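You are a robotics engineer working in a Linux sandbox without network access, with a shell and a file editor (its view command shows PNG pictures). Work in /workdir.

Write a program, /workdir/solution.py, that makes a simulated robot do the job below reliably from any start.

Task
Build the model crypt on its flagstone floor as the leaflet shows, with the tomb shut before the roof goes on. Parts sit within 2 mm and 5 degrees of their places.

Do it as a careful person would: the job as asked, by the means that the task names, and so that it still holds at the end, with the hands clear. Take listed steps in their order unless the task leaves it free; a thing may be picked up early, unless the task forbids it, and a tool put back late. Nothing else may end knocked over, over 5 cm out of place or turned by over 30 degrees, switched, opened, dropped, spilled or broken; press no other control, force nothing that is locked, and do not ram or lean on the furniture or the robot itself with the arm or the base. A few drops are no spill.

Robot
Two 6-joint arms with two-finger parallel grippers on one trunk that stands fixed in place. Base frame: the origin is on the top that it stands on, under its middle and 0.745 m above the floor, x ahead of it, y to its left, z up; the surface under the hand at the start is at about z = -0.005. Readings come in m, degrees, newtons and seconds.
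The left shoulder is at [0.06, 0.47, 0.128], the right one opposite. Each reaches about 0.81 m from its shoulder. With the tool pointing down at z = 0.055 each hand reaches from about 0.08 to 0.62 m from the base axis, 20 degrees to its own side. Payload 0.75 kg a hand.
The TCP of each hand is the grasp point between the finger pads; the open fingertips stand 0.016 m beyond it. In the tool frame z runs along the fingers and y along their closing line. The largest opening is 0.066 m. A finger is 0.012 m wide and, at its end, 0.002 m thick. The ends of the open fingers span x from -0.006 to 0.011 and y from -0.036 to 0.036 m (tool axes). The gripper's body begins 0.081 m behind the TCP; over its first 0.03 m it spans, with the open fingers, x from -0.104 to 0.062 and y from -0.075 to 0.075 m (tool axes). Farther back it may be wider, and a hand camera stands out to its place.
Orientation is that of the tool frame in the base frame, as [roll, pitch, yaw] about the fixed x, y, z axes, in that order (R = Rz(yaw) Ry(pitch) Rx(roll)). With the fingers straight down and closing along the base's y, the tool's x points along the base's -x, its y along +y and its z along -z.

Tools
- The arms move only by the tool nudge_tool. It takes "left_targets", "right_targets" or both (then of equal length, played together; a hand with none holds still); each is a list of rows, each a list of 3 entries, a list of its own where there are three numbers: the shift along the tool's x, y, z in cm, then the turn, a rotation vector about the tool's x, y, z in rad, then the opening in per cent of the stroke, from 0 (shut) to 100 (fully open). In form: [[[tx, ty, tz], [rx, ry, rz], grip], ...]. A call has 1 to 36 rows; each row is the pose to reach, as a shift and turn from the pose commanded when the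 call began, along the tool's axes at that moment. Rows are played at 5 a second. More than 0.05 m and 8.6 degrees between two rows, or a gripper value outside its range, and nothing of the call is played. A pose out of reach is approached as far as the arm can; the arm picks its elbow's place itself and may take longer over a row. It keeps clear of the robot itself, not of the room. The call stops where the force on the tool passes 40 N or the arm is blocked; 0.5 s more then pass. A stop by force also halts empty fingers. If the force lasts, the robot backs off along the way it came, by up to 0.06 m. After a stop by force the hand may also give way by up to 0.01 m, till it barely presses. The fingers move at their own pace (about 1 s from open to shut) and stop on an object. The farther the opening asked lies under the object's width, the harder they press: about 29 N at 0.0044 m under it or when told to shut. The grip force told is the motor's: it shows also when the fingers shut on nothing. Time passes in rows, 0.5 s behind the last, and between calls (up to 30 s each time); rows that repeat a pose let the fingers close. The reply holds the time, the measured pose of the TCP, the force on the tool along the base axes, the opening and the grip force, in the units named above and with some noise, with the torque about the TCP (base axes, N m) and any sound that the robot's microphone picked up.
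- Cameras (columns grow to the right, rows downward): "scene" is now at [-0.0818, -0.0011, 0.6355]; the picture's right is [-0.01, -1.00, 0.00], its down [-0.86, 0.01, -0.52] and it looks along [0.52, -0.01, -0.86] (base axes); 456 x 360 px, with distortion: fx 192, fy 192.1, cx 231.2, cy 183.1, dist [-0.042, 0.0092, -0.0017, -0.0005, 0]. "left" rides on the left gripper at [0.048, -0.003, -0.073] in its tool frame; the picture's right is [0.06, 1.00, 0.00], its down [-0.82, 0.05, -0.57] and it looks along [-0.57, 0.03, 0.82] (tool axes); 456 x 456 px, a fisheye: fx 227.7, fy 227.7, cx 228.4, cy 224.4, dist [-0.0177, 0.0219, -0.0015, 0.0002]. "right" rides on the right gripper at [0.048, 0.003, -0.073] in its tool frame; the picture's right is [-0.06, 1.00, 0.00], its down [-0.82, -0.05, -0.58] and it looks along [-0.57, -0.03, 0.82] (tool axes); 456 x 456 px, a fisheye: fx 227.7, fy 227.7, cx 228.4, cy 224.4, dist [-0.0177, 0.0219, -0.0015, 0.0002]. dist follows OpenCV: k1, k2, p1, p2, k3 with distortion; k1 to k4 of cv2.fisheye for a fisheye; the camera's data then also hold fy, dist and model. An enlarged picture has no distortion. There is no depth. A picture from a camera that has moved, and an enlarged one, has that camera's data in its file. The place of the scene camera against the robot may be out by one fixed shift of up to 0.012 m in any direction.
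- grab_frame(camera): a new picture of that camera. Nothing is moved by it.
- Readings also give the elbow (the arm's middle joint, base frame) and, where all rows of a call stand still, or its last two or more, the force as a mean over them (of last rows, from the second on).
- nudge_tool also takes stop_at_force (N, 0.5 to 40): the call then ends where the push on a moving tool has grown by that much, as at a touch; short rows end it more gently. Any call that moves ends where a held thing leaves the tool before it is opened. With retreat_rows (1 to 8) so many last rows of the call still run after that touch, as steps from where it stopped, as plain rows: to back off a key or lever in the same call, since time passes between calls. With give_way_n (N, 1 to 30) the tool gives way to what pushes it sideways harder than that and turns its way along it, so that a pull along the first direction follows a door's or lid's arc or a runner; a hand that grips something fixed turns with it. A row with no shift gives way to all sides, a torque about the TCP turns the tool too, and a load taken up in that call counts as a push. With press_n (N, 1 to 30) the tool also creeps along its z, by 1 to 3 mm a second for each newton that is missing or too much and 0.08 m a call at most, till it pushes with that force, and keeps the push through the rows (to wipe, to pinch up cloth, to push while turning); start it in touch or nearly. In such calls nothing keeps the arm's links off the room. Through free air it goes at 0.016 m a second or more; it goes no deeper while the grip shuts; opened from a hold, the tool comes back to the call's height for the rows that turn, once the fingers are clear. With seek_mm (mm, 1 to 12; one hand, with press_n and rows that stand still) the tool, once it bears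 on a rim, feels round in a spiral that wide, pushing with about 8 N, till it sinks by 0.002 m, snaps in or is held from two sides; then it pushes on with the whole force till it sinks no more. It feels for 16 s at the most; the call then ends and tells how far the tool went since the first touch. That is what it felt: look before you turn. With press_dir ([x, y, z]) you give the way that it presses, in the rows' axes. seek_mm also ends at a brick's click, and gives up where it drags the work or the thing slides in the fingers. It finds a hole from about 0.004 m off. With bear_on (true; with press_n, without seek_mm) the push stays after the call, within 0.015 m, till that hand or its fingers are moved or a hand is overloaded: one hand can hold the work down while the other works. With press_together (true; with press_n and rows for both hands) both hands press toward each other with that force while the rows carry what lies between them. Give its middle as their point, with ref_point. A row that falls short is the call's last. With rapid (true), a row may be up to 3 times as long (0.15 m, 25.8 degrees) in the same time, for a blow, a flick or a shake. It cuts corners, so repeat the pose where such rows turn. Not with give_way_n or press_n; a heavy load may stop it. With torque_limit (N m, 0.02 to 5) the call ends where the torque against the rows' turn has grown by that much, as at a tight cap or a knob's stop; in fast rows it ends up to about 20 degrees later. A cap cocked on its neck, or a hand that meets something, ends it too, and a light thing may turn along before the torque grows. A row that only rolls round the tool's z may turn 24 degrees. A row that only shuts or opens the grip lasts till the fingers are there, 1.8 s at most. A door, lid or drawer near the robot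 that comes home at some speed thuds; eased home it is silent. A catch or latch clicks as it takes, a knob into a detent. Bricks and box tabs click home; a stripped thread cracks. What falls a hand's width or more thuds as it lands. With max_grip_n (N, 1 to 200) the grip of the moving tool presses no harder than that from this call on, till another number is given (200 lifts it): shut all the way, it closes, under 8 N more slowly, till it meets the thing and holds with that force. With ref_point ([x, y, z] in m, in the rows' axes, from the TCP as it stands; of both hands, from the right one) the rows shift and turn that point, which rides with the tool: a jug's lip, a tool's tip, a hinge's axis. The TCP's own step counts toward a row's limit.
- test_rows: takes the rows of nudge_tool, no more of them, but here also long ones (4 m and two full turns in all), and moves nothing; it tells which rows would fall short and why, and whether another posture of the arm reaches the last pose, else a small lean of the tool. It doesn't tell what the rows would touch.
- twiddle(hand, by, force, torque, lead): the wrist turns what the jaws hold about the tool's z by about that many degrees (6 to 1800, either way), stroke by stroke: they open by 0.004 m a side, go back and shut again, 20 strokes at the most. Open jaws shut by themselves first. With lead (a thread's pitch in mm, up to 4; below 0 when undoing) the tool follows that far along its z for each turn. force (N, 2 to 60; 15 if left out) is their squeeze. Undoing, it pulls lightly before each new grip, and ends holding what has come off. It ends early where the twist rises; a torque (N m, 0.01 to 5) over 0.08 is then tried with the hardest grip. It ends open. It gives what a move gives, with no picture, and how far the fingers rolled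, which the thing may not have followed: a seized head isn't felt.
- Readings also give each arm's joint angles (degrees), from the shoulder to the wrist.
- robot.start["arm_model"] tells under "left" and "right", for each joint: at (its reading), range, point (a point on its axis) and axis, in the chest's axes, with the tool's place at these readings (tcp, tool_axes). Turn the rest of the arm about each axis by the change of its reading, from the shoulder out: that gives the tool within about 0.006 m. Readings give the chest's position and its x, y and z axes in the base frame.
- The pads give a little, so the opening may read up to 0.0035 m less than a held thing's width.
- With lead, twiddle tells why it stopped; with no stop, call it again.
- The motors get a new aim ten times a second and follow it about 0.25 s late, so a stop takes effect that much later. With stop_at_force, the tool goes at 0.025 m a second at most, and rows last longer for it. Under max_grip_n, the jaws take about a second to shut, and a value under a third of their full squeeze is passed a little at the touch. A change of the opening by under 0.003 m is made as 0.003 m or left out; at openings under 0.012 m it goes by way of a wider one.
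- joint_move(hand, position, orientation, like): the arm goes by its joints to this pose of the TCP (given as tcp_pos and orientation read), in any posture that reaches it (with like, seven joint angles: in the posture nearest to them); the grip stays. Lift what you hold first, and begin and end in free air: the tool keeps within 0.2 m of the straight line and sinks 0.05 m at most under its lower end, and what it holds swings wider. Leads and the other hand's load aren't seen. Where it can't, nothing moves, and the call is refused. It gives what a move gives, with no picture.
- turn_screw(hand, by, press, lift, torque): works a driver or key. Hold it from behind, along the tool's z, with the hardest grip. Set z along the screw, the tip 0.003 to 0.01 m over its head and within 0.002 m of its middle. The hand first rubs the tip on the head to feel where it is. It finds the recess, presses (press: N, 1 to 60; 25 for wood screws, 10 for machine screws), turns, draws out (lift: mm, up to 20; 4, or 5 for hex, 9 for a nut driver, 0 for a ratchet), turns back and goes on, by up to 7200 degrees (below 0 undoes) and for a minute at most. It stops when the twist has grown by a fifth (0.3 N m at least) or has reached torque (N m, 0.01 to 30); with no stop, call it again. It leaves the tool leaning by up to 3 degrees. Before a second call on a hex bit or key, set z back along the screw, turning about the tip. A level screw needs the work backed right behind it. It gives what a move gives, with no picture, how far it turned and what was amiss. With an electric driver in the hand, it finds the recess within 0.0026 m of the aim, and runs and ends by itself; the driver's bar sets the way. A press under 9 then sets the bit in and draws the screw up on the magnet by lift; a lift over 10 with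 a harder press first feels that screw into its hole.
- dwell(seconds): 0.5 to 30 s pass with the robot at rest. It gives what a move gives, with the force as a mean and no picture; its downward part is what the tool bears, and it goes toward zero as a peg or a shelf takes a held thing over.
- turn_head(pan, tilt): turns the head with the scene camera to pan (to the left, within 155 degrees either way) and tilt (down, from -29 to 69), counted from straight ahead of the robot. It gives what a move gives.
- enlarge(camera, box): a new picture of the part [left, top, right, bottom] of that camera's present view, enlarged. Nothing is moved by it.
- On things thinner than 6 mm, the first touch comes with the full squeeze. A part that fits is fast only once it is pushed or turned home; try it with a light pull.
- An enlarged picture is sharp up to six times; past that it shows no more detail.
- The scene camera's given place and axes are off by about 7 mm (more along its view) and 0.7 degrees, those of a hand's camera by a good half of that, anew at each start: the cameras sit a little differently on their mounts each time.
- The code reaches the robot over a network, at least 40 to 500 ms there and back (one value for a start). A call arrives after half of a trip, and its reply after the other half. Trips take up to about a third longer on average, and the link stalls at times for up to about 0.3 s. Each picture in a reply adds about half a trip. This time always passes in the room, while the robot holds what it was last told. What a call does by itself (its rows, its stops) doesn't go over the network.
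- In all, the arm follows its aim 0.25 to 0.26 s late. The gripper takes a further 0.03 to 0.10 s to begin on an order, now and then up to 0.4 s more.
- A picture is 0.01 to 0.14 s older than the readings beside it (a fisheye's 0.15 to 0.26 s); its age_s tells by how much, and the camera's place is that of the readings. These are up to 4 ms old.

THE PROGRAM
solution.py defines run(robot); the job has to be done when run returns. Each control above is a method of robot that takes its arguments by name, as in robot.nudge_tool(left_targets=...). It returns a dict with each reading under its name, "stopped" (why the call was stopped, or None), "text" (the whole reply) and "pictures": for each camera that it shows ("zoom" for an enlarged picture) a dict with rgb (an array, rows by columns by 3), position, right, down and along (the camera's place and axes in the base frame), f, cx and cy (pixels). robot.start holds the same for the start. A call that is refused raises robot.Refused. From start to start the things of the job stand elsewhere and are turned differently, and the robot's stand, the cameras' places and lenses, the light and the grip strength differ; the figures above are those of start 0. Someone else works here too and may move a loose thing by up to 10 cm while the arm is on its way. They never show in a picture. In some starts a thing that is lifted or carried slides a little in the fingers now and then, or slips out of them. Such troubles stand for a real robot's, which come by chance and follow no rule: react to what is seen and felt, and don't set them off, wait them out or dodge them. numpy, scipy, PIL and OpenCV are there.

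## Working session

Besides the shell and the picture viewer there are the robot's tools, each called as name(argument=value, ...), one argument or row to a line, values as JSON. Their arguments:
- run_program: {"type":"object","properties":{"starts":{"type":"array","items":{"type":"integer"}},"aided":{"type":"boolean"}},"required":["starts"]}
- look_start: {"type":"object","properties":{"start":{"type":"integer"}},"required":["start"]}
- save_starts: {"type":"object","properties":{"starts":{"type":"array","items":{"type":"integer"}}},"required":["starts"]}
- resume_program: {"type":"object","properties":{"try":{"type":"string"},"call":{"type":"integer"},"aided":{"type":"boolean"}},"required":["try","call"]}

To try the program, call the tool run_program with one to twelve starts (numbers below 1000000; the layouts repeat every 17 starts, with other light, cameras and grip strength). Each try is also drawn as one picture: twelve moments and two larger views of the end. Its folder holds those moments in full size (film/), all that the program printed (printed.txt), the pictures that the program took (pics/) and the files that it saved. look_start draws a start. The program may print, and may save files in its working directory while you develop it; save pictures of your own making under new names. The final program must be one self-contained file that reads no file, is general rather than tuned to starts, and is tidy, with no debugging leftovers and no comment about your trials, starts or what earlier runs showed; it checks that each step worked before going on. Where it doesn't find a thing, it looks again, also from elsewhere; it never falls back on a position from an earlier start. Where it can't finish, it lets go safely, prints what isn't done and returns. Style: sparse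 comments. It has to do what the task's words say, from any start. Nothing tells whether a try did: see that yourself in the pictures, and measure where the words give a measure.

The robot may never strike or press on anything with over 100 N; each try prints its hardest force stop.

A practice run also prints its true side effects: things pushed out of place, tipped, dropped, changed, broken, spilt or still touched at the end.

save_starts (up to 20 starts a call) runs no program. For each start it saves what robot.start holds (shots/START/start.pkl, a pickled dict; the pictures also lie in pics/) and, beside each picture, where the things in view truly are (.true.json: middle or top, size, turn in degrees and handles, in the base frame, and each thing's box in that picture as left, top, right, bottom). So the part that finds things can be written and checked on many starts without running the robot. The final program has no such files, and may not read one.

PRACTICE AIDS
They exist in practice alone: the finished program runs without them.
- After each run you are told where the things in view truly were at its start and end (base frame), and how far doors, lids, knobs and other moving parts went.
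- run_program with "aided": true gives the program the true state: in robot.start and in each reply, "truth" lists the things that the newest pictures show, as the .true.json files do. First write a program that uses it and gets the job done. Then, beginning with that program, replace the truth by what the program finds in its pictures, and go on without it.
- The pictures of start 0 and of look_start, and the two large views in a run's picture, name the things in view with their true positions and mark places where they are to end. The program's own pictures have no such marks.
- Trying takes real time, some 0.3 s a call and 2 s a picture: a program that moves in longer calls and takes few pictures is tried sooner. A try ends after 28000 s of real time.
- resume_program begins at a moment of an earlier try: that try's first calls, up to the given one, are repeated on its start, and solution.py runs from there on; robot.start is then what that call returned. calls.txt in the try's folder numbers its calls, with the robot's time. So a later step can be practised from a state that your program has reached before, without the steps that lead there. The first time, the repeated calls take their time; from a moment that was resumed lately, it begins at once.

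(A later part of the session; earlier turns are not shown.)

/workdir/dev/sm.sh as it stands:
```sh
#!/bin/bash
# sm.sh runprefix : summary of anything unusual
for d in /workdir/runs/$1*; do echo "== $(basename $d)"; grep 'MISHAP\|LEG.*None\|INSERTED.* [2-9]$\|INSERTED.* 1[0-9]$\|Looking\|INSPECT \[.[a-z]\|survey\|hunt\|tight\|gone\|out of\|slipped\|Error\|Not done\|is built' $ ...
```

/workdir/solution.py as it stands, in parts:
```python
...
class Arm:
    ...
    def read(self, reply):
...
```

View /workdir/pics/a.png

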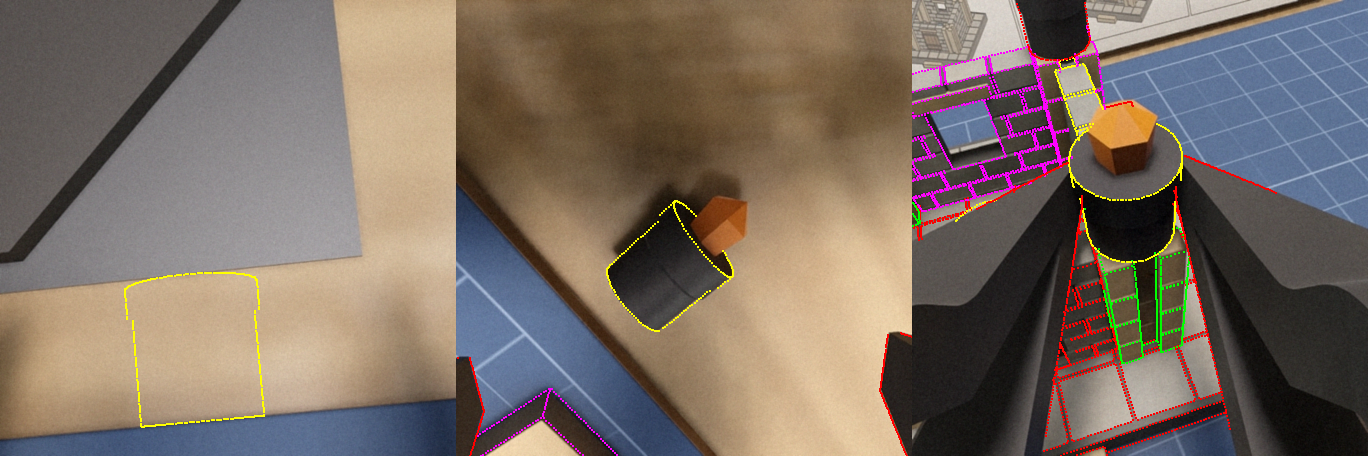

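```bash
cd /workdir; cat src/*.py > solution.py
python3 -c "import ast;ast.parse(open('solution.py').read())"
```

```text
(no output)
```

run_program(
  starts=[143,144,145,146,147,149,150,151,165],
)

```text
start 143: the program did not end by itself; ended at 22 s after 31 calls; force stops 0; side effects: none; picture: runs/042_start143/film.png
truly, at the start (base frame, m): crypt floor middle [0.308, -0.03, 0.014], turned 170.0 degrees; crypt pillar middle [0.151, 0.105, 0.032], turned 146.0 degrees; crypt pillar middle [0.118, 0.21, 0.007], turned 4.0 degrees; crypt pillar middle [0.175, 0.152, 0.041], turned -43.0 degrees; crypt pillar middle [0.11, 0.247, 0.007], turned -117.0 degrees; crypt pillar middle [0.108, 0.019, 0.007], turned -118.0 degrees; crypt pillar middle [0.226, 0.104, 0.041], turned -115.0 degrees; plain wall middle [0.445, 0.245, 0.039], turned -91.0 degrees; window wall middle [0.306, -0.182, 0.039], turned -91.0 degrees; window wall middle [0.396, 0.246, 0.039], turned -91.0 degrees; plain wall middle [0.256, -0.181, 0.039], turned -91.0 degrees; barred wall middle [0.346, 0.247, 0.039], turned -91.0 degrees; door wall middle [0.206, -0.18, 0.039], turned -91.0 degrees; stone tomb middle [0.316, 0.411, 0.016], turned 152.0 degrees; tomb lid middle [0.45, 0.44, 0.015], turned -42.0 degrees; stone well middle [0.071, 0.325, 0.008], turned 159.0 degrees
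truly, at the end (base frame, m): crypt floor middle [0.308, -0.03, 0.014], turned 170.0 degrees; crypt pillar middle [0.151, 0.105, 0.032], turned 146.0 degrees; crypt pillar middle [0.118, 0.21, 0.007], turned 4.0 degrees; crypt pillar middle [0.175, 0.152, 0.041], turned -43.0 degrees; crypt pillar middle [0.11, 0.247, 0.007], turned -117.0 degrees; crypt pillar middle [0.108, 0.019, 0.007], turned -118.0 degrees; crypt pillar middle [0.226, 0.104, 0.041], turned -115.0 degrees; plain wall middle [0.445, 0.245, 0.039], turned -91.0 degrees; window wall middle [0.306, -0.182, 0.039], turned -91.0 degrees; window wall middle [0.396, 0.246, 0.039], turned -91.0 degrees; plain wall middle [0.256, -0.181, 0.039], turned -91.0 degrees; barred wall middle [0.346, 0.247, 0.039], turned -91.0 degrees; door wall middle [0.206, -0.18, 0.039], turned -91.0 degrees; stone tomb middle [0.316, 0.411, 0.016], turned 152.0 degrees; tomb lid middle [0.45, 0.44, 0.015], turned -42.0 degrees; stone well middle [0.071, 0.325, 0.008], turned 159.0 degrees

start 144: the program ran to its end; ended at 1065 s after 601 calls; force stops 0; side effects: none; picture: runs/042_start144/film.png
truly, at the start (base frame, m): crypt floor middle [0.341, 0.055, 0.011], turned -86.0 degrees; crypt pillar middle [0.171, 0.318, 0.029], turned 116.0 degrees; crypt pillar middle [0.209, 0.093, 0.038], turned 87.0 degrees; crypt pillar middle [0.23, 0.231, 0.045], turned -86.0 degrees; crypt pillar middle [0.25, 0.157, 0.013], turned -170.0 degrees; crypt pillar middle [0.146, 0.201, 0.004], turned 90.0 degrees; crypt pillar middle [0.178, 0.158, 0.029], turned 70.0 degrees; plain wall middle [0.464, 0.28, 0.036], turned -86.0 degrees; window wall middle [0.367, -0.158, 0.036], turned -86.0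 degrees; window wall middle [0.414, 0.277, 0.036], turned -86.0 degrees; plain wall middle [0.317, -0.162, 0.036], turned -86.0 degrees; barred wall middle [0.364, 0.273, 0.036], turned -86.0 degrees; door wall middle [0.267, -0.166, 0.036], turned -86.0 degrees; stone tomb middle [0.301, 0.411, 0.013], turned -55.0 degrees; tomb lid middle [0.44, 0.415, 0.012], turned -156.0 degrees; stone well middle [0.184, 0.448, 0.014], turned -3.0 degrees
truly, at the end (base frame, m): crypt floor middle [0.341, 0.055, 0.011], turned -86.0 degrees; crypt pillar middle [0.38, 0.139, 0.046], turned 95.0 degrees; crypt pillar middle [0.312, -0.027, 0.046], turned 95.0 degrees; crypt pillar middle [0.3, 0.133, 0.046], turned -86.0 degrees; crypt pillar middle [0.386, 0.059, 0.046], turned 4.0 degrees; crypt pillar middle [0.392, -0.021, 0.046], turned -87.0 degrees; crypt pillar middle [0.306, 0.053, 0.046], turned 94.0 degrees; plain wall middle [0.383, 0.099, 0.046], turned -85.0 degrees; window wall middle [0.339, 0.136, 0.046], turned 4.0 degrees; window wall middle [0.389, 0.019, 0.046], turned -86.0 degrees; plain wall middle [0.352, -0.024, 0.046], turned -176.0 degrees; barred wall middle [0.303, 0.092, 0.046], turned -85.0 degrees; door wall middle [0.309, 0.012, 0.046], turned -85.0 degrees; stone tomb middle [0.343, 0.095, 0.025], turned -86.0 degrees; tomb lid middle [0.342, 0.095, 0.038], turned -87.0 degrees; stone well middle [0.349, 0.016, 0.026], turned -131.0 degrees
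.00
1058   seated brazier 0.70 0.70 1.00 [0.4 0.3 0.0] 0.33
1058   seated pillar 0.47 0.47 0.37 [0.2 0.1 1.3] -0.12
1058   seated pillar 0.24 0.24 0.41 [0.4 0.2 0.2] -0.19
1058   seated pillar 0.36 0.36 0.64 [0.7 0.2 0.5] 0.12
1058   seated battlement 0.51 0.51 0.94 [0.6 0.2 1.4] -0.26
1058   seated brazier 0.47 0.47 0.92 [1.3 0.4 0.1] 0.32
1058   seated pillar 0.39 0.39 0.31 [0.2 0.1 1.6] -0.08
1058   seated battlement 0.54 0.54 0.44 [0.4 0.3 0.3] 0.33
1058 INSPECT [] k173
The crypt is built.

start 145: the program did not end by itself; ended at 760 s after 444 calls; force stops 0; side effects: none; picture: runs/042_start145/film.png
truly, at the start (base frame, m): crypt floor middle [0.32, 0.026, 0.014], turned -93.0 degrees; crypt pillar middle [0.148, 0.128, 0.007], turned -122.0 degrees; crypt pillar middle [0.2, 0.278, 0.041], turned -95.0 degrees; crypt pillar middle [0.204, -0.061, 0.041], turned -156.0 degrees; crypt pillar middle [0.287, 0.173, 0.041], turned 179.0 degrees; crypt pillar middle [0.291, 0.263, 0.048], turned -93.0 degrees; crypt pillar middle [0.173, 0.165, 0.032], turned 106.0 degrees; plain wall middle [0.472, 0.233, 0.039], turned -93.0 degrees; window wall middle [0.318, -0.189, 0.039], turned -93.0 degrees; window wall middle [0.422, 0.236, 0.039], turned -93.0 degrees; plain wall middle [0.268, -0.186, 0.039], turned -93.0 degrees; barred wall middle [0.373, 0.239, 0.039], turned -93.0 degrees; door wall middle [0.219, -0.183, 0.039], turned -93.0 degrees; stone tomb middle [0.325, 0.414, 0.016], turned -77.0 degrees; tomb lid middle [0.438, 0.34, 0.016], turned 111.0 degrees; stone well middle [0.245, 0.424, 0.017], turned 108.0 degrees
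truly, at the end (base frame, m): crypt floor middle [0.321, 0.026, 0.014], turned -93.0 degrees; crypt pillar middle [0.361, -0.056, 0.049], turned 87.0 degrees; crypt pillar middle [0.29, 0.108, 0.049], turned -93.0 degrees; crypt pillar middle [0.282, -0.052, 0.049], turned 177.0 degrees; crypt pillar middle [0.366, 0.024, 0.049], turned 177.0 degrees; crypt pillar middle [0.37, 0.104, 0.049], turned 177.0 degrees; crypt pillar middle [0.286, 0.028, 0.049], turned 87.0 degrees; plain wall middle [0.368, 0.064, 0.049], turned -93.0 degrees; window wall middle [0.364, -0.016, 0.049], turned -93.0 degrees; window wall middle [0.33, 0.106, 0.049], turned -3.0 degrees; plain wall middle [0.322, -0.054, 0.049], turned 177.0 degrees; barred wall middle [0.288, 0.068, 0.049], turned -93.0 degrees; door wall middle [0.284, -0.012, 0.049], turned -93.0 degrees; stone tomb middle [0.328, 0.066, 0.028], turned -94.0 degrees; tomb lid middle [0.325, 0.013, 0.036], turned 26.0 degrees; stone well middle [0.324, -0.014, 0.029], turned -33.0 degrees
1]
705   grip 8.70 [-0.1 0.2 0.7 0.2 0.0 -0.0]
709   crypt 0.55 0.57 700 [-1.1 -0.2 0.2 0.0 -0.1 0.1]
709   side head 0.62 0.54 [1.4 0.3 -0.4 0.1 -0.0 -0.0]
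709   hold 0.51 [50.6 50.6 50.8] 0.95 [0.9 -1.4 -1.0 1.6 0.7 0.1] k115 k116
709   seated pillar 0.32 0.32 0.05 [0.1 0.1 0.2] -0.06
709   seated pillar 0.59 0.59 0.93 [0.1 0.0 0.6] 0.05
712   hover 1 [0.2 0.8 -0.5] [0.0 -0.2 0.2 -0.0 0.1 -0.0]
714   crypt 0.53 0.51 700 [0.2 -0.2 0.1 0.0 -0.1 -0.0]
714   side head 0.53 0.48 [1.2 0.4 0.0 0.1 -0.2 -0.1]
714   hold 0.49 [48.7 48.6 48.7] 0.94 [0.2 -0.4 -0.0 0.3 0.1 0.1] k117 k118
714   seat 49.82 49.69 [-0.4 0.1 49.7 -0.2 -0.4 -0.1]
718   lower 41.67 [-0.2 -0.5 40.7 0.1 0.0 -0.3]
719   lower 32.70 [0.1 0.2 33.6 -0.1 0.1 0.1]
720   lower 25.65 [0.4 -0.1 24.9 0.1 0.0 -0.1]
722   lower 19.82 [0.6 -0.0 19.6 0.0 0.0 0.1]
722   crypt 0.53 0.52 700 [-0.1 -0.0 -0.2 0.0 0.1 -0.0]
722   side head 0.38 0.53 [1.1 0.4 0.4 0.1 -0.1 -0.0]
722   hold 0.51 [50.8 50.7 50.7] 0.72 [0.3 0.8 -0.2 -0.9 0.3 0.2] k119 k120
722   seat 19.78 19.55 [1.3 -0.3 19.5 -0.3 0.7 -0.1]
725   lower 11.51 [0.6 -0.3 10.5 0.0 -0.0 -0.1]
727   lower 2.51 [0.5 0.1 2.2 -0.0 0.2 -0.0]
728   lower -5.00 [0.1 0.2 0.2 -0.0 0.0 0.1]
728   crypt 0.51 0.49 700 [-0.1 0.0 0.3 0.2 0.0 -0.0]
728   side head 0.16 0.53 [1.0 0.4 0.3 -0.2 -0.0 -0.0]
728   hold 0.47 [47.4 47.6 47.7] 0.53 [0.6 0.6 0.3 -0.7 0.7 0.1] k121 k122
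728   seat 0.14 -0.43 [0.9 0.3 -0.5 -0.9 0.5 0.0]
731   lower -3.50 [-0.1 0.5 -0.1 -0.0 -0.1 -0.0]
731 INSERTED door wall 1
737   crypt 0.55 0.55 700 [-0.1 0.1 -0.0 -0.1 -0.1 0.1]
737   seated door wall 0.61 0.61 0.66 [0.1 0.0 0.4] 0.16
740   crypt 0.45 0.53 700 [0.1 1.1 0.1 0.1 0.0 0.0]
740   seated plain wall 0.41 0.41 0.84 [0.6 0.2 0.6] 0.44
740   seated barred wall 0.63 0.63 0.46 [0.2 0.1 0.4] -0.10
740   seated window wall 0.40 0.40 0.74 [0.3 0.1 0.7] 0.13
740   seated window wall 0.36 0.36 0.82 [0.3 0.0 1.0] 0.01
740   seated door wall 0.62 0.62 0.51 [0.2 0.0 0.3] 0.03
740   seated plain wall 0.31 0.31 0.76 [0.2 0.0 0.3] 0.01
740   seated well 0.66 0.66 0.91 [0.2 0.1 0.0] 0.06
740   seated pillar 0.52 0.52 0.68 [0.2 0.1 0.3] 0.15
740   seated tomb 0.48 0.65 0.06 [0.2 0.2 0.4] -0.26
740   seated pillar 0.64 0.64 0.64 [0.2 0.1 0.2] -0.09
740   seated pillar 0.33 0.33 0.40 [0.6 0.0 1.3] 0.03
740   seated pillar 0.53 0.53 0.56 [0.1 0.1 0.4] 0.14
740   seated lid 0.33 0.33 1.00 [0.3 0.0 0.2] -0.03
Looking again: the lid is gone from its place
747 recheck floor 0.51 [1.3 -0.6 -0.1 -0.0 0.1 -0.1]

start 146: the program ran to its end; ended at 1136 s after 663 calls; force stops 0; side effects: none; picture: runs/042_start146/film.png
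truly, at the start (base frame, m): crypt floor middle [0.373, 0.018, 0.008], turned 170.0 degrees; crypt pillar middle [0.142, 0.128, 0.001], turned -172.0 degrees; crypt pillar middle [0.197, -0.06, 0.035], turned 163.0 degrees; crypt pillar middle [0.202, -0.004, 0.035], turned 129.0 degrees; crypt pillar middle [0.115, 0.076, 0.001], turned 3.0 degrees; crypt pillar middle [0.121, 0.206, 0.001], turned -82.0 degrees; crypt pillar middle [0.136, 0.177, 0.001], turned 174.0 degrees; plain wall middle [0.455, 0.194, 0.033], turned -89.0 degrees; window wall middle [0.332, -0.238, 0.033], turned -89.0 degrees; window wall middle [0.405, 0.193, 0.033], turned -89.0 degrees; plain wall middle [0.282, -0.239, 0.033], turned -89.0 degrees; barred wall middle [0.355, 0.192, 0.033], turned -89.0 degrees; door wall middle [0.232, -0.24, 0.033], turned -89.0 degrees; stone tomb middle [0.312, 0.326, 0.01], turned -89.0 degrees; tomb lid middle [0.426, 0.32, 0.01], turned -143.0 degrees; stone well middle [0.05, 0.274, 0.002], turned -98.0 degrees
truly, at the end (base frame, m): crypt floor middle [0.374, 0.018, 0.008], turned 170.0 degrees; crypt pillar middle [0.301, 0.066, 0.043], turned -9.0 degrees; crypt pillar middle [0.366, -0.026, 0.043], turned 170.0 degrees; crypt pillar middle [0.287, -0.013, 0.043], turned 171.0 degrees; crypt pillar middle [0.445, -0.04, 0.043], turned -99.0 degrees; crypt pillar middle [0.459, 0.039, 0.043], turned -9.0 degrees; crypt pillar middle [0.38, 0.053, 0.043], turned -10.0 degrees; plain wall middle [0.294, 0.026, 0.043], turned -100.0 degrees; window wall middle [0.326, -0.02, 0.043], turned -10.0 degrees; plain wall middle [0.405, -0.033, 0.043], turned 170.0 degrees; barred wall middle [0.419, 0.046, 0.043], turned -10.0 degrees; door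 wall middle [0.339, 0.059, 0.043], turned -10.0 degrees; stone tomb middle [0.413, 0.006, 0.022], turned 170.0 degrees; tomb lid middle [0.413, 0.005, 0.036], turned 170.0 degrees; stone well middle [0.333, 0.019, 0.023], turned -100.0 degrees; crypt roof middle [0.412, 0.007, 0.09], turned -10.0 degrees
0.3 0.7] 0.31
1130   seated tomb 0.00 0.00 0.00 [0.0 0.0 0.0] 0.00
1130   seated well 0.66 0.66 0.86 [0.2 0.1 0.1] -0.14
1130   seated battlement 0.51 0.51 0.85 [0.7 0.1 0.8] 0.21
1130   seated pillar 0.54 0.54 0.26 [0.1 0.1 0.4] 0.06
1130   seated brazier 0.66 0.79 0.41 [0.6 0.7 0.4] 0.31
1130   seated pillar 0.37 0.37 0.61 [0.4 0.2 0.7] -0.19
1130   seated pillar 0.52 0.52 0.63 [0.2 0.1 1.1] 0.09
1130   seated brazier 0.57 0.57 0.87 [0.5 0.3 0.1] 0.27
1130 INSPECT [] k207
The crypt is built.

start 147: the program ran to its end; ended at 1198 s after 606 calls; force stops 0; side effects: none; picture: runs/042_start147/film.png
truly, at the start (base frame, m): crypt floor middle [0.342, 0.019, 0.013], turned -87.0 degrees; crypt pillar middle [0.125, 0.254, 0.006], turned 84.0 degrees; crypt pillar middle [0.148, 0.163, 0.006], turned -104.0 degrees; crypt pillar middle [0.233, 0.04, 0.04], turned -9.0 degrees; crypt pillar middle [0.193, 0.275, 0.04], turned 174.0 degrees; crypt pillar middle [0.209, 0.096, 0.04], turned -100.0 degrees; crypt pillar middle [0.213, -0.006, 0.04], turned 34.0 degrees; plain wall middle [0.469, 0.242, 0.038], turned -87.0 degrees; window wall middle [0.365, -0.195, 0.038], turned -87.0 degrees; window wall middle [0.419, 0.239, 0.038], turned -87.0 degrees; plain wall middle [0.315, -0.198, 0.038], turned -87.0 degrees; barred wall middle [0.369, 0.236, 0.038], turned -87.0 degrees; door wall middle [0.265, -0.201, 0.038], turned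 -87.0 degrees; stone tomb middle [0.337, 0.341, 0.015], turned -153.0 degrees; tomb lid middle [0.389, 0.411, 0.014], turned 87.0 degrees; stone well middle [0.05, 0.316, 0.007], turned 99.0 degrees
truly, at the end (base frame, m): crypt floor middle [0.346, -0.004, 0.013], turned -92.0 degrees; crypt pillar middle [0.391, -0.006, 0.048], turned -92.0 degrees; crypt pillar middle [0.308, -0.083, 0.048], turned 89.0 degrees; crypt pillar middle [0.311, -0.003, 0.048], turned 178.0 degrees; crypt pillar middle [0.394, 0.074, 0.048], turned 179.0 degrees; crypt pillar middle [0.314, 0.077, 0.048], turned -92.0 degrees; crypt pillar middle [0.388, -0.086, 0.048], turned 86.0 degrees; plain wall middle [0.392, 0.034, 0.048], turned -92.0 degrees; window wall middle [0.389, -0.046, 0.048], turned -92.0 degrees; window wall middle [0.353, 0.075, 0.048], turned -2.0 degrees; plain wall middle [0.347, -0.084, 0.048], turned 178.0 degrees; barred wall middle [0.312, 0.037, 0.048], turned -92.0 degrees; door wall middle [0.309, -0.043, 0.048], turned -92.0 degrees; stone tomb middle [0.352, 0.035, 0.027], turned -92.0 degrees; tomb lid middle [0.351, 0.036, 0.04], turned 88.0 degrees; stone well middle [0.349, -0.045, 0.028], turned -107.0 degrees
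1 0.7] 0.05
1191   seated pillar 0.49 0.49 0.49 [0.2 0.1 1.3] -0.15
1191   seated pillar 0.00 0.00 0.00 [0.0 0.0 0.0] 0.00
1191   seated battlement 0.53 0.53 0.88 [0.6 0.3 1.3] 0.39
1191   seated brazier 0.47 0.47 0.91 [0.5 0.2 0.0] 0.12
1191   seated pillar 0.44 0.44 0.29 [0.3 0.1 0.9] -0.06
1191   seated pillar 0.35 0.44 0.09 [0.9 0.3 1.9] 0.09
1191   seated brazier 0.69 0.69 1.00 [0.5 0.4 0.0] 0.39
1191   seated tomb 0.00 0.00 0.00 [0.0 0.0 0.0] 0.00
1191 INSPECT [] k171
The crypt is built.

start 149: the program ran to its end; ended at 1102 s after 570 calls; force stops 0; side effects: none; picture: runs/042_start149/film.png
truly, at the start (base frame, m): crypt floor middle [0.315, -0.089, 0.016], turned -6.0 degrees; crypt pillar middle [0.213, 0.229, 0.05], turned -90.0 degrees; crypt pillar middle [0.121, -0.029, 0.009], turned -162.0 degrees; crypt pillar middle [0.193, 0.085, 0.043], turned -106.0 degrees; crypt pillar middle [0.157, 0.128, 0.034], turned 132.0 degrees; crypt pillar middle [0.168, 0.177, 0.021], turned 0.0 degrees; crypt pillar middle [0.267, 0.125, 0.05], turned -90.0 degrees; plain wall middle [0.45, 0.156, 0.041], turned -90.0 degrees; window wall middle [0.318, -0.273, 0.041], turned -90.0 degrees; window wall middle [0.4, 0.156, 0.041], turned -90.0 degrees; plain wall middle [0.268, -0.273, 0.041], turned -90.0 degrees; barred wall middle [0.35, 0.157, 0.041], turned -90.0 degrees; door wall middle [0.218, -0.273, 0.041], turned -90.0 degrees; stone tomb middle [0.305, 0.302, 0.018], turned -128.0 degrees; tomb lid middle [0.474, 0.337, 0.017], turned -44.0 degrees; stone well middle [0.117, 0.231, 0.01], turned -96.0 degrees
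truly, at the end (base frame, m): crypt floor middle [0.316, -0.089, 0.016], turned -6.0 degrees; crypt pillar middle [0.241, -0.036, 0.051], turned -96.0 degrees; crypt pillar middle [0.392, -0.132, 0.051], turned 174.0 degrees; crypt pillar middle [0.4, -0.053, 0.051], turned -96.0 degrees; crypt pillar middle [0.232, -0.115, 0.051], turned 85.0 degrees; crypt pillar middle [0.32, -0.044, 0.051], turned -96.0 degrees; crypt pillar middle [0.312, -0.124, 0.051], turned -95.0 degrees; plain wall middle [0.281, -0.04, 0.051], turned -6.0 degrees; window wall middle [0.361, -0.048, 0.051], turned 175.0 degrees; window wall middle [0.237, -0.076, 0.051], turned -96.0 degrees; plain wall middle [0.396, -0.092, 0.051], turned -96.0 degrees; barred wall middle [0.272, -0.12, 0.051], turned 174.0 degrees; door wall middle [0.352, -0.128, 0.051], turned 174.0 degrees; stone tomb middle [0.277, -0.08, 0.03], turned 174.0 degrees; tomb lid middle [0.277, -0.08, 0.043], turned 174.0 degrees; stone well middle [0.357, -0.089, 0.031], turned -156.0 degrees
0 0.7] -0.08
1095   seated tomb 0.00 0.00 0.00 [0.0 0.0 0.0] 0.00
1095   seated pillar 0.29 0.29 0.49 [0.5 0.2 0.3] 0.19
1095   seated pillar 0.00 0.00 0.00 [0.0 0.0 0.0] 0.00
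1095   seated battlement 0.60 0.60 0.61 [0.8 0.5 0.5] -0.67
1095   seated brazier 0.61 0.69 0.71 [0.8 0.9 0.0] -0.03
1095   seated pillar 0.37 0.37 0.22 [0.3 0.1 0.8] 0.16
1095   seated brazier 0.54 0.64 0.84 [0.7 1.1 0.2] 0.57
1095   seated roof 0.67 0.67 0.83 [0.7 0.4 0.2] -0.27
1095 INSPECT [] k166
The crypt is built.

start 150: the program ran to its end; ended at 1084 s after 618 calls; force stops 0; side effects: none; picture: runs/042_start150/film.png
truly, at the start (base frame, m): crypt floor middle [0.427, 0.025, 0.012], turned -174.0 degrees; crypt pillar middle [0.151, 0.138, 0.005], turned -23.0 degrees; crypt pillar middle [0.223, 0.002, 0.014], turned -154.0 degrees; crypt pillar middle [0.351, 0.25, 0.027], turned 0.0 degrees; crypt pillar middle [0.227, 0.038, 0.039], turned 73.0 degrees; crypt pillar middle [0.291, -0.006, 0.014], turned -170.0 degrees; crypt pillar middle [0.284, 0.098, 0.014], turned 43.0 degrees; plain wall middle [0.479, 0.206, 0.037], turned -90.0 degrees; window wall middle [0.35, -0.224, 0.037], turned -90.0 degrees; window wall middle [0.429, 0.206, 0.037], turned -90.0 degrees; plain wall middle [0.3, -0.224, 0.037], turned -90.0 degrees; barred wall middle [0.379, 0.206, 0.037], turned -90.0 degrees; door wall middle [0.25, -0.224, 0.037], turned -90.0 degrees; stone tomb middle [0.326, 0.366, 0.014], turned 70.0 degrees; tomb lid middle [0.45, 0.359, 0.013], turned 138.0 degrees; stone well middle [0.127, 0.306, 0.006], turned -144.0 degrees
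truly, at the end (base frame, m): crypt floor middle [0.427, 0.025, 0.012], turned -174.0 degrees; crypt pillar middle [0.512, -0.011, 0.047], turned 96.0 degrees; crypt pillar middle [0.353, -0.029, 0.047], turned 6.0 degrees; crypt pillar middle [0.503, 0.069, 0.047], turned 6.0 degrees; crypt pillar middle [0.344, 0.051, 0.047], turned 97.0 degrees; crypt pillar middle [0.423, 0.06, 0.047], turned -85.0 degrees; crypt pillar middle [0.432, -0.02, 0.047], turned -83.0 degrees; plain wall middle [0.348, 0.011, 0.047], turned -83.0 degrees; window wall middle [0.393, -0.024, 0.047], turned -173.0 degrees; window wall middle [0.507, 0.028, 0.047], turned -84.0 degrees; plain wall middle [0.472, -0.015, 0.047], turned 6.0 degrees; barred wall middle [0.464, 0.064, 0.047], turned -174.0 degrees; door wall middle [0.384, 0.056, 0.047], turned -173.0 degrees; stone tomb middle [0.468, 0.024, 0.026], turned 6.0 degrees; tomb lid middle [0.468, 0.024, 0.039], turned 6.0 degrees; stone well middle [0.388, 0.015, 0.027], turned -24.0 degrees
ated pillar 0.36 0.36 0.41 [0.4 0.2 0.3] 0.24
1077   seated pillar 0.43 0.43 0.37 [0.2 0.1 0.2] -0.14
1077   seated lid 0.00 0.00 0.00 [0.0 0.0 0.0] 0.00
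1077   seated pillar 0.23 0.23 0.36 [0.1 0.0 0.2] 0.03
1077   seated pillar 0.36 0.36 0.46 [0.5 0.2 0.3] -0.18
1077   seated brazier 0.65 0.65 1.00 [0.4 0.4 0.0] 0.43
1077   seated pillar 0.00 0.00 0.00 [0.0 0.0 0.0] 0.00
1077   seated battlement 0.50 0.50 0.85 [0.6 0.4 0.9] -0.40
1077 INSPECT ['plain wall', 'pillar'] k180
The crypt is built.

start 151: the program ran to its end; ended at 1136 s after 575 calls; force stops 0; side effects: none; picture: runs/042_start151/film.png
truly, at the start (base frame, m): crypt floor middle [0.333, -0.102, 0.01], turned -8.0 degrees; crypt pillar middle [0.136, 0.103, 0.003], turned 146.0 degrees; crypt pillar middle [0.267, 0.014, 0.038], turned -95.0 degrees; crypt pillar middle [0.132, 0.054, 0.003], turned -44.0 degrees; crypt pillar middle [0.194, -0.005, 0.038], turned -104.0 degrees; crypt pillar middle [0.165, 0.16, 0.029], turned 77.0 degrees; crypt pillar middle [0.132, -0.163, 0.003], turned 115.0 degrees; plain wall middle [0.46, 0.138, 0.035], turned -92.0 degrees; window wall middle [0.314, -0.287, 0.035], turned -92.0 degrees; window wall middle [0.41, 0.14, 0.035], turned -92.0 degrees; plain wall middle [0.264, -0.286, 0.035], turned -92.0 degrees; barred wall middle [0.36, 0.141, 0.035], turned -92.0 degrees; door wall middle [0.214, -0.284, 0.035], turned -92.0 degrees; stone tomb middle [0.325, 0.278, 0.012], turned -92.0 degrees; tomb lid middle [0.396, 0.239, 0.012], turned -165.0 degrees; stone well middle [0.196, 0.316, 0.013], turned -19.0 degrees
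truly, at the end (base frame, m): crypt floor middle [0.333, -0.101, 0.01], turned -8.0 degrees; crypt pillar middle [0.339, -0.057, 0.046], turned -8.0 degrees; crypt pillar middle [0.418, -0.067, 0.046], turned -98.0 degrees; crypt pillar middle [0.259, -0.046, 0.046], turned -97.0 degrees; crypt pillar middle [0.328, -0.136, 0.046], turned -98.0 degrees; crypt pillar middle [0.249, -0.125, 0.046], turned 84.0 degrees; crypt pillar middle [0.407, -0.147, 0.046], turned -8.0 degrees; plain wall middle [0.413, -0.107, 0.045], turned -98.0 degrees; window wall middle [0.379, -0.062, 0.045], turned 172.0 degrees; window wall middle [0.254, -0.085, 0.045], turned -97.0 degrees; barred wall middle [0.289, -0.13, 0.045], turned 172.0 degrees; door wall middle [0.368, -0.141, 0.045], turned 172.0 degrees; stone tomb middle [0.294, -0.092, 0.024], turned 172.0 degrees; tomb lid middle [0.294, -0.092, 0.038], turned 172.0 degrees; stone well middle [0.373, -0.102, 0.025], turned 54.0 degrees; crypt roof middle [0.294, -0.091, 0.092], turned -8.0 degrees
.4] -0.17
1130   seated pillar 0.30 0.30 0.48 [0.5 0.3 0.8] -0.24
1130   seated pillar 0.30 0.30 0.23 [0.2 0.1 0.5] 0.13
1130   seated pillar 0.00 0.00 0.00 [0.0 0.0 0.0] 0.00
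1130   seated pillar 0.00 0.00 0.00 [0.0 0.0 0.0] 0.00
1130   seated pillar 0.36 0.47 0.59 [0.7 0.3 1.9] 0.32
1130   seated battlement 0.59 0.59 0.97 [0.9 0.1 0.4] -0.21
1130   seated brazier 0.63 0.70 0.89 [0.8 1.2 0.5] 0.59
1130   seated brazier 0.65 0.65 0.58 [0.2 0.2 0.0] 0.27
1130 INSPECT [] k180
The crypt is built.

start 165: the program ran to its end; ended at 1130 s after 616 calls; force stops 0; side effects: none; picture: runs/042_start165/film.png
truly, at the start (base frame, m): crypt floor middle [0.401, 0.102, 0.014], turned 176.0 degrees; crypt pillar middle [0.214, 0.237, 0.032], turned -87.0 degrees; crypt pillar middle [0.247, 0.067, 0.041], turned 32.0 degrees; crypt pillar middle [0.202, 0.097, 0.032], turned -78.0 degrees; crypt pillar middle [0.336, 0.338, 0.048], turned -96.0 degrees; crypt pillar middle [0.183, 0.342, 0.007], turned 124.0 degrees; crypt pillar middle [0.169, 0.195, 0.007], turned 126.0 degrees; plain wall middle [0.51, 0.248, 0.039], turned -96.0 degrees; window wall middle [0.338, -0.167, 0.039], turned -96.0 degrees; window wall middle [0.461, 0.253, 0.039], turned -96.0 degrees; plain wall middle [0.288, -0.162, 0.039], turned -96.0 degrees; barred wall middle [0.411, 0.258, 0.039], turned -96.0 degrees; door wall middle [0.238, -0.157, 0.039], turned -96.0 degrees; stone tomb middle [0.365, 0.4, 0.016], turned 153.0 degrees; tomb lid middle [0.554, 0.336, 0.015], turned 24.0 degrees; stone well middle [0.136, 0.32, 0.008], turned 175.0 degrees
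truly, at the end (base frame, m): crypt floor middle [0.401, 0.102, 0.014], turned 176.0 degrees; crypt pillar middle [0.404, 0.137, 0.049], turned -3.0 degrees; crypt pillar middle [0.318, 0.063, 0.049], turned -4.0 degrees; crypt pillar middle [0.398, 0.057, 0.049], turned -94.0 degrees; crypt pillar middle [0.483, 0.132, 0.049], turned -93.0 degrees; crypt pillar middle [0.478, 0.052, 0.049], turned 86.0 degrees; crypt pillar middle [0.324, 0.142, 0.049], turned -95.0 degrees; plain wall middle [0.438, 0.054, 0.049], turned -4.0 degrees; window wall middle [0.481, 0.092, 0.049], turned -94.0 degrees; window wall middle [0.359, 0.06, 0.049], turned -4.0 degrees; plain wall middle [0.322, 0.102, 0.049], turned -94.0 degrees; door wall middle [0.365, 0.139, 0.049], turned -3.0 degrees; stone tomb middle [0.441, 0.094, 0.028], turned 176.0 degrees; stone well middle [0.361, 0.099, 0.029], turned -139.0 degrees; crypt roof middle [0.441, 0.094, 0.096], turned -4.0 degrees; crypt parapet middle [0.439, 0.055, 0.095], turned 176.0 degrees
1122   seated pillar 0.21 0.21 0.41 [0.1 0.1 0.4] -0.10
1122   seated pillar 0.40 0.40 0.52 [0.7 0.4 1.1] -0.38
1122   seated pillar 0.00 0.00 0.00 [0.0 0.0 0.0] 0.00
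1122   seated tomb 0.00 0.00 0.00 [0.0 0.0 0.0] 0.00
1122   seated battlement 0.50 0.50 0.87 [0.5 0.2 1.1] -0.11
1122   seated pillar 0.46 0.46 0.69 [0.6 0.2 1.4] 0.19
1122   seated battlement 0.56 0.56 0.86 [0.3 0.1 0.4] 0.22
1122   seated brazier 0.52 0.52 0.83 [0.2 0.2 0.1] 0.16
1122 INSPECT ['pillar'] k190
The crypt is built.
```

```bash
cd /workdir; ls runs/042_start143; cat runs/042_start143/printed.txt | tail; tail -3 runs/042_start143/calls.txt; tail -3 runs/042_start145/calls.txt; tail -3 runs/042_start145/printed.txt; free -m; df -h /workdir /tmp | cat; dmesg 2>/dev/null | tail -5; dev/sm.sh 042 | cut -c1-130; ls -la --time-style=full-iso runs/042_start143 runs/042_start143/pics | head -20
```

```text
calls.txt
film
film.png
moves.pkl
pics
printed.txt
solution.py
29 21.2 s enlarge
30 21.7 s enlarge
31 22.0 s enlarge
442 758.7 s enlarge
443 759.3 s enlarge
444 759.9 s enlarge
740   seated lid 0.33 0.33 1.00 [0.3 0.0 0.2] -0.03
Looking again: the lid is gone from its place
747 recheck floor 0.51 [1.3 -0.6 -0.1 -0.0 0.1 -0.1]
               total        used        free      shared  buff/cache   available
Mem:            3984         380        2775          13        1084        3604
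Swap:              0           0           0
Filesystem      Size  Used Avail Use% Mounted on
/dev/vda        252G   18G   64G  23% /
/dev/vda        252G   18G   64G  23% /
== 042_start143
== 042_start144
14 survey k1 {} []
315 LEG left pillar to None 6.45 [38.1 40.0]
609 LEG right window wall to None 2.66 [9.7 10.0]
Looking again: the floor is not where it was
834 survey k136 {} []
1050 INSERTED brazier 2
The crypt is built.
== 042_start145
14 survey k1 {} []
336 INSERTED pillar 2
Looking again: the lid is gone from its place
== 042_start146
13 survey k1 {} []
291 LEG right pillar to None 3.66 [20.9 20.0]
386 INSERTED pillar 2
482 INSERTED pillar 7
540 INSERTED pillar 4
848 LEG right door wall to None 2.61 [10.7 10.0]
The crypt is built.
== 042_start147
15 survey k1 {} []
Looking again: the floor is not where it was
504 survey k61 {} []
1142 INSERTED brazier 2
The crypt is built.
== 042_start149
9 survey k1 {} []
270 LEG left pillar to None 5.46 [2.0 0.0]
284 LEG right pillar to None 3.74 [11.7 10.0]
789 LEG left barred wall to None 2.71 [9.3 10.0]
Looking again: the roof is not where it was
905 gone roof 0.29 1.00
905 survey k133 {} []
The crypt is built.
== 042_start150
8 survey k1 {} []
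262 INSERTED pillar 2
267 LEG left pillar to None 3.56 [32.3 20.0]
275 LEG left pillar to None 3.44 [31.2 0.0]
436 INSERTED pillar 2
486 INSERTED pillar 2
491 LEG left pillar to None 3.36 [9.0 10.0]
551 route is tight 32.00 12
937 LEG right battlement to None 3.11 [19.3 20.0]
1077 INSPECT ['plain wall', 'pillar'] k180
The crypt is built.
== 042_start151
0 survey k1 {} [('window wall', 0.43), ('brazier', 0.44), ('brazier', 0.44)]
452 INSERTED pillar 2
484 route is tight 36.00 16
696 INSERTED window wall 3
702 LEG left plain wall to None 2.61 [1.1 0.0]
The crypt is built.
== 042_start165
14 survey k1 {} []
346 LEG left pillar to None 3.85 [30.0 30.0]
439 INSERTED pillar 3
623 INSERTED window wall 2
682 LEG right window wall to None 3.22 [9.5 10.0]
888 INSERTED door wall 2
977 LEG right battlement to None 3.14 [19.4 20.0]
1122 INSPECT ['pillar'] k190
The crypt is built.
runs/042_start143:
total 1208
drwxr-xr-x   4 agent agent    4096 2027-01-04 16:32:22.421769086 +0000 .
drwxr-xr-x 108 agent agent    4096 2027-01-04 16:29:21.845761470 +0000 ..
-rw-r--r--   1 agent agent     558 1970-01-01 00:00:00.000000000 +0000 calls.txt
drwxr-xr-x   2 agent agent    4096 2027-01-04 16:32:22.197769077 +0000 film
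-rw-r--r--   1 agent agent 1083214 1970-01-01 00:00:00.000000000 +0000 film.png
-rw-r--r--   1 agent agent    3501 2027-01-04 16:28:47.378918115 +0000 moves.pkl
drwxr-xr-x   2 agent agent    4096 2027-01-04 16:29:12.425782440 +0000 pics
-rw-r--r--   1 agent agent       0 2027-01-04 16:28:32.024392263 +0000 printed.txt
-rw-r--r--   1 agent agent  124756 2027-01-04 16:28:31.671161270 +0000 solution.py

runs/042_start143/pics:
total 6840
drwxr-xr-x 2 agent agent   4096 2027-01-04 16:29:12.425782440 +0000 .
drwxr-xr-x 4 agent agent   4096 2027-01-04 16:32:22.421769086 +0000 ..
-rw-r--r-- 1 agent agent    275 1970-01-01 00:00:00.000000000 +0000 000_left.json
-rw-r--r-- 1 agent agent 283545 1970-01-01 00:00:00.000000000 +0000 000_left.png
-rw-r--r-- 1 agent agent    278 1970-01-01 00:00:00.000000000 +0000 000_right.json
-rw-r--r-- 1 agent agent 294828 1970-01-01 00:00:00.000000000 +0000 000_right.png
```

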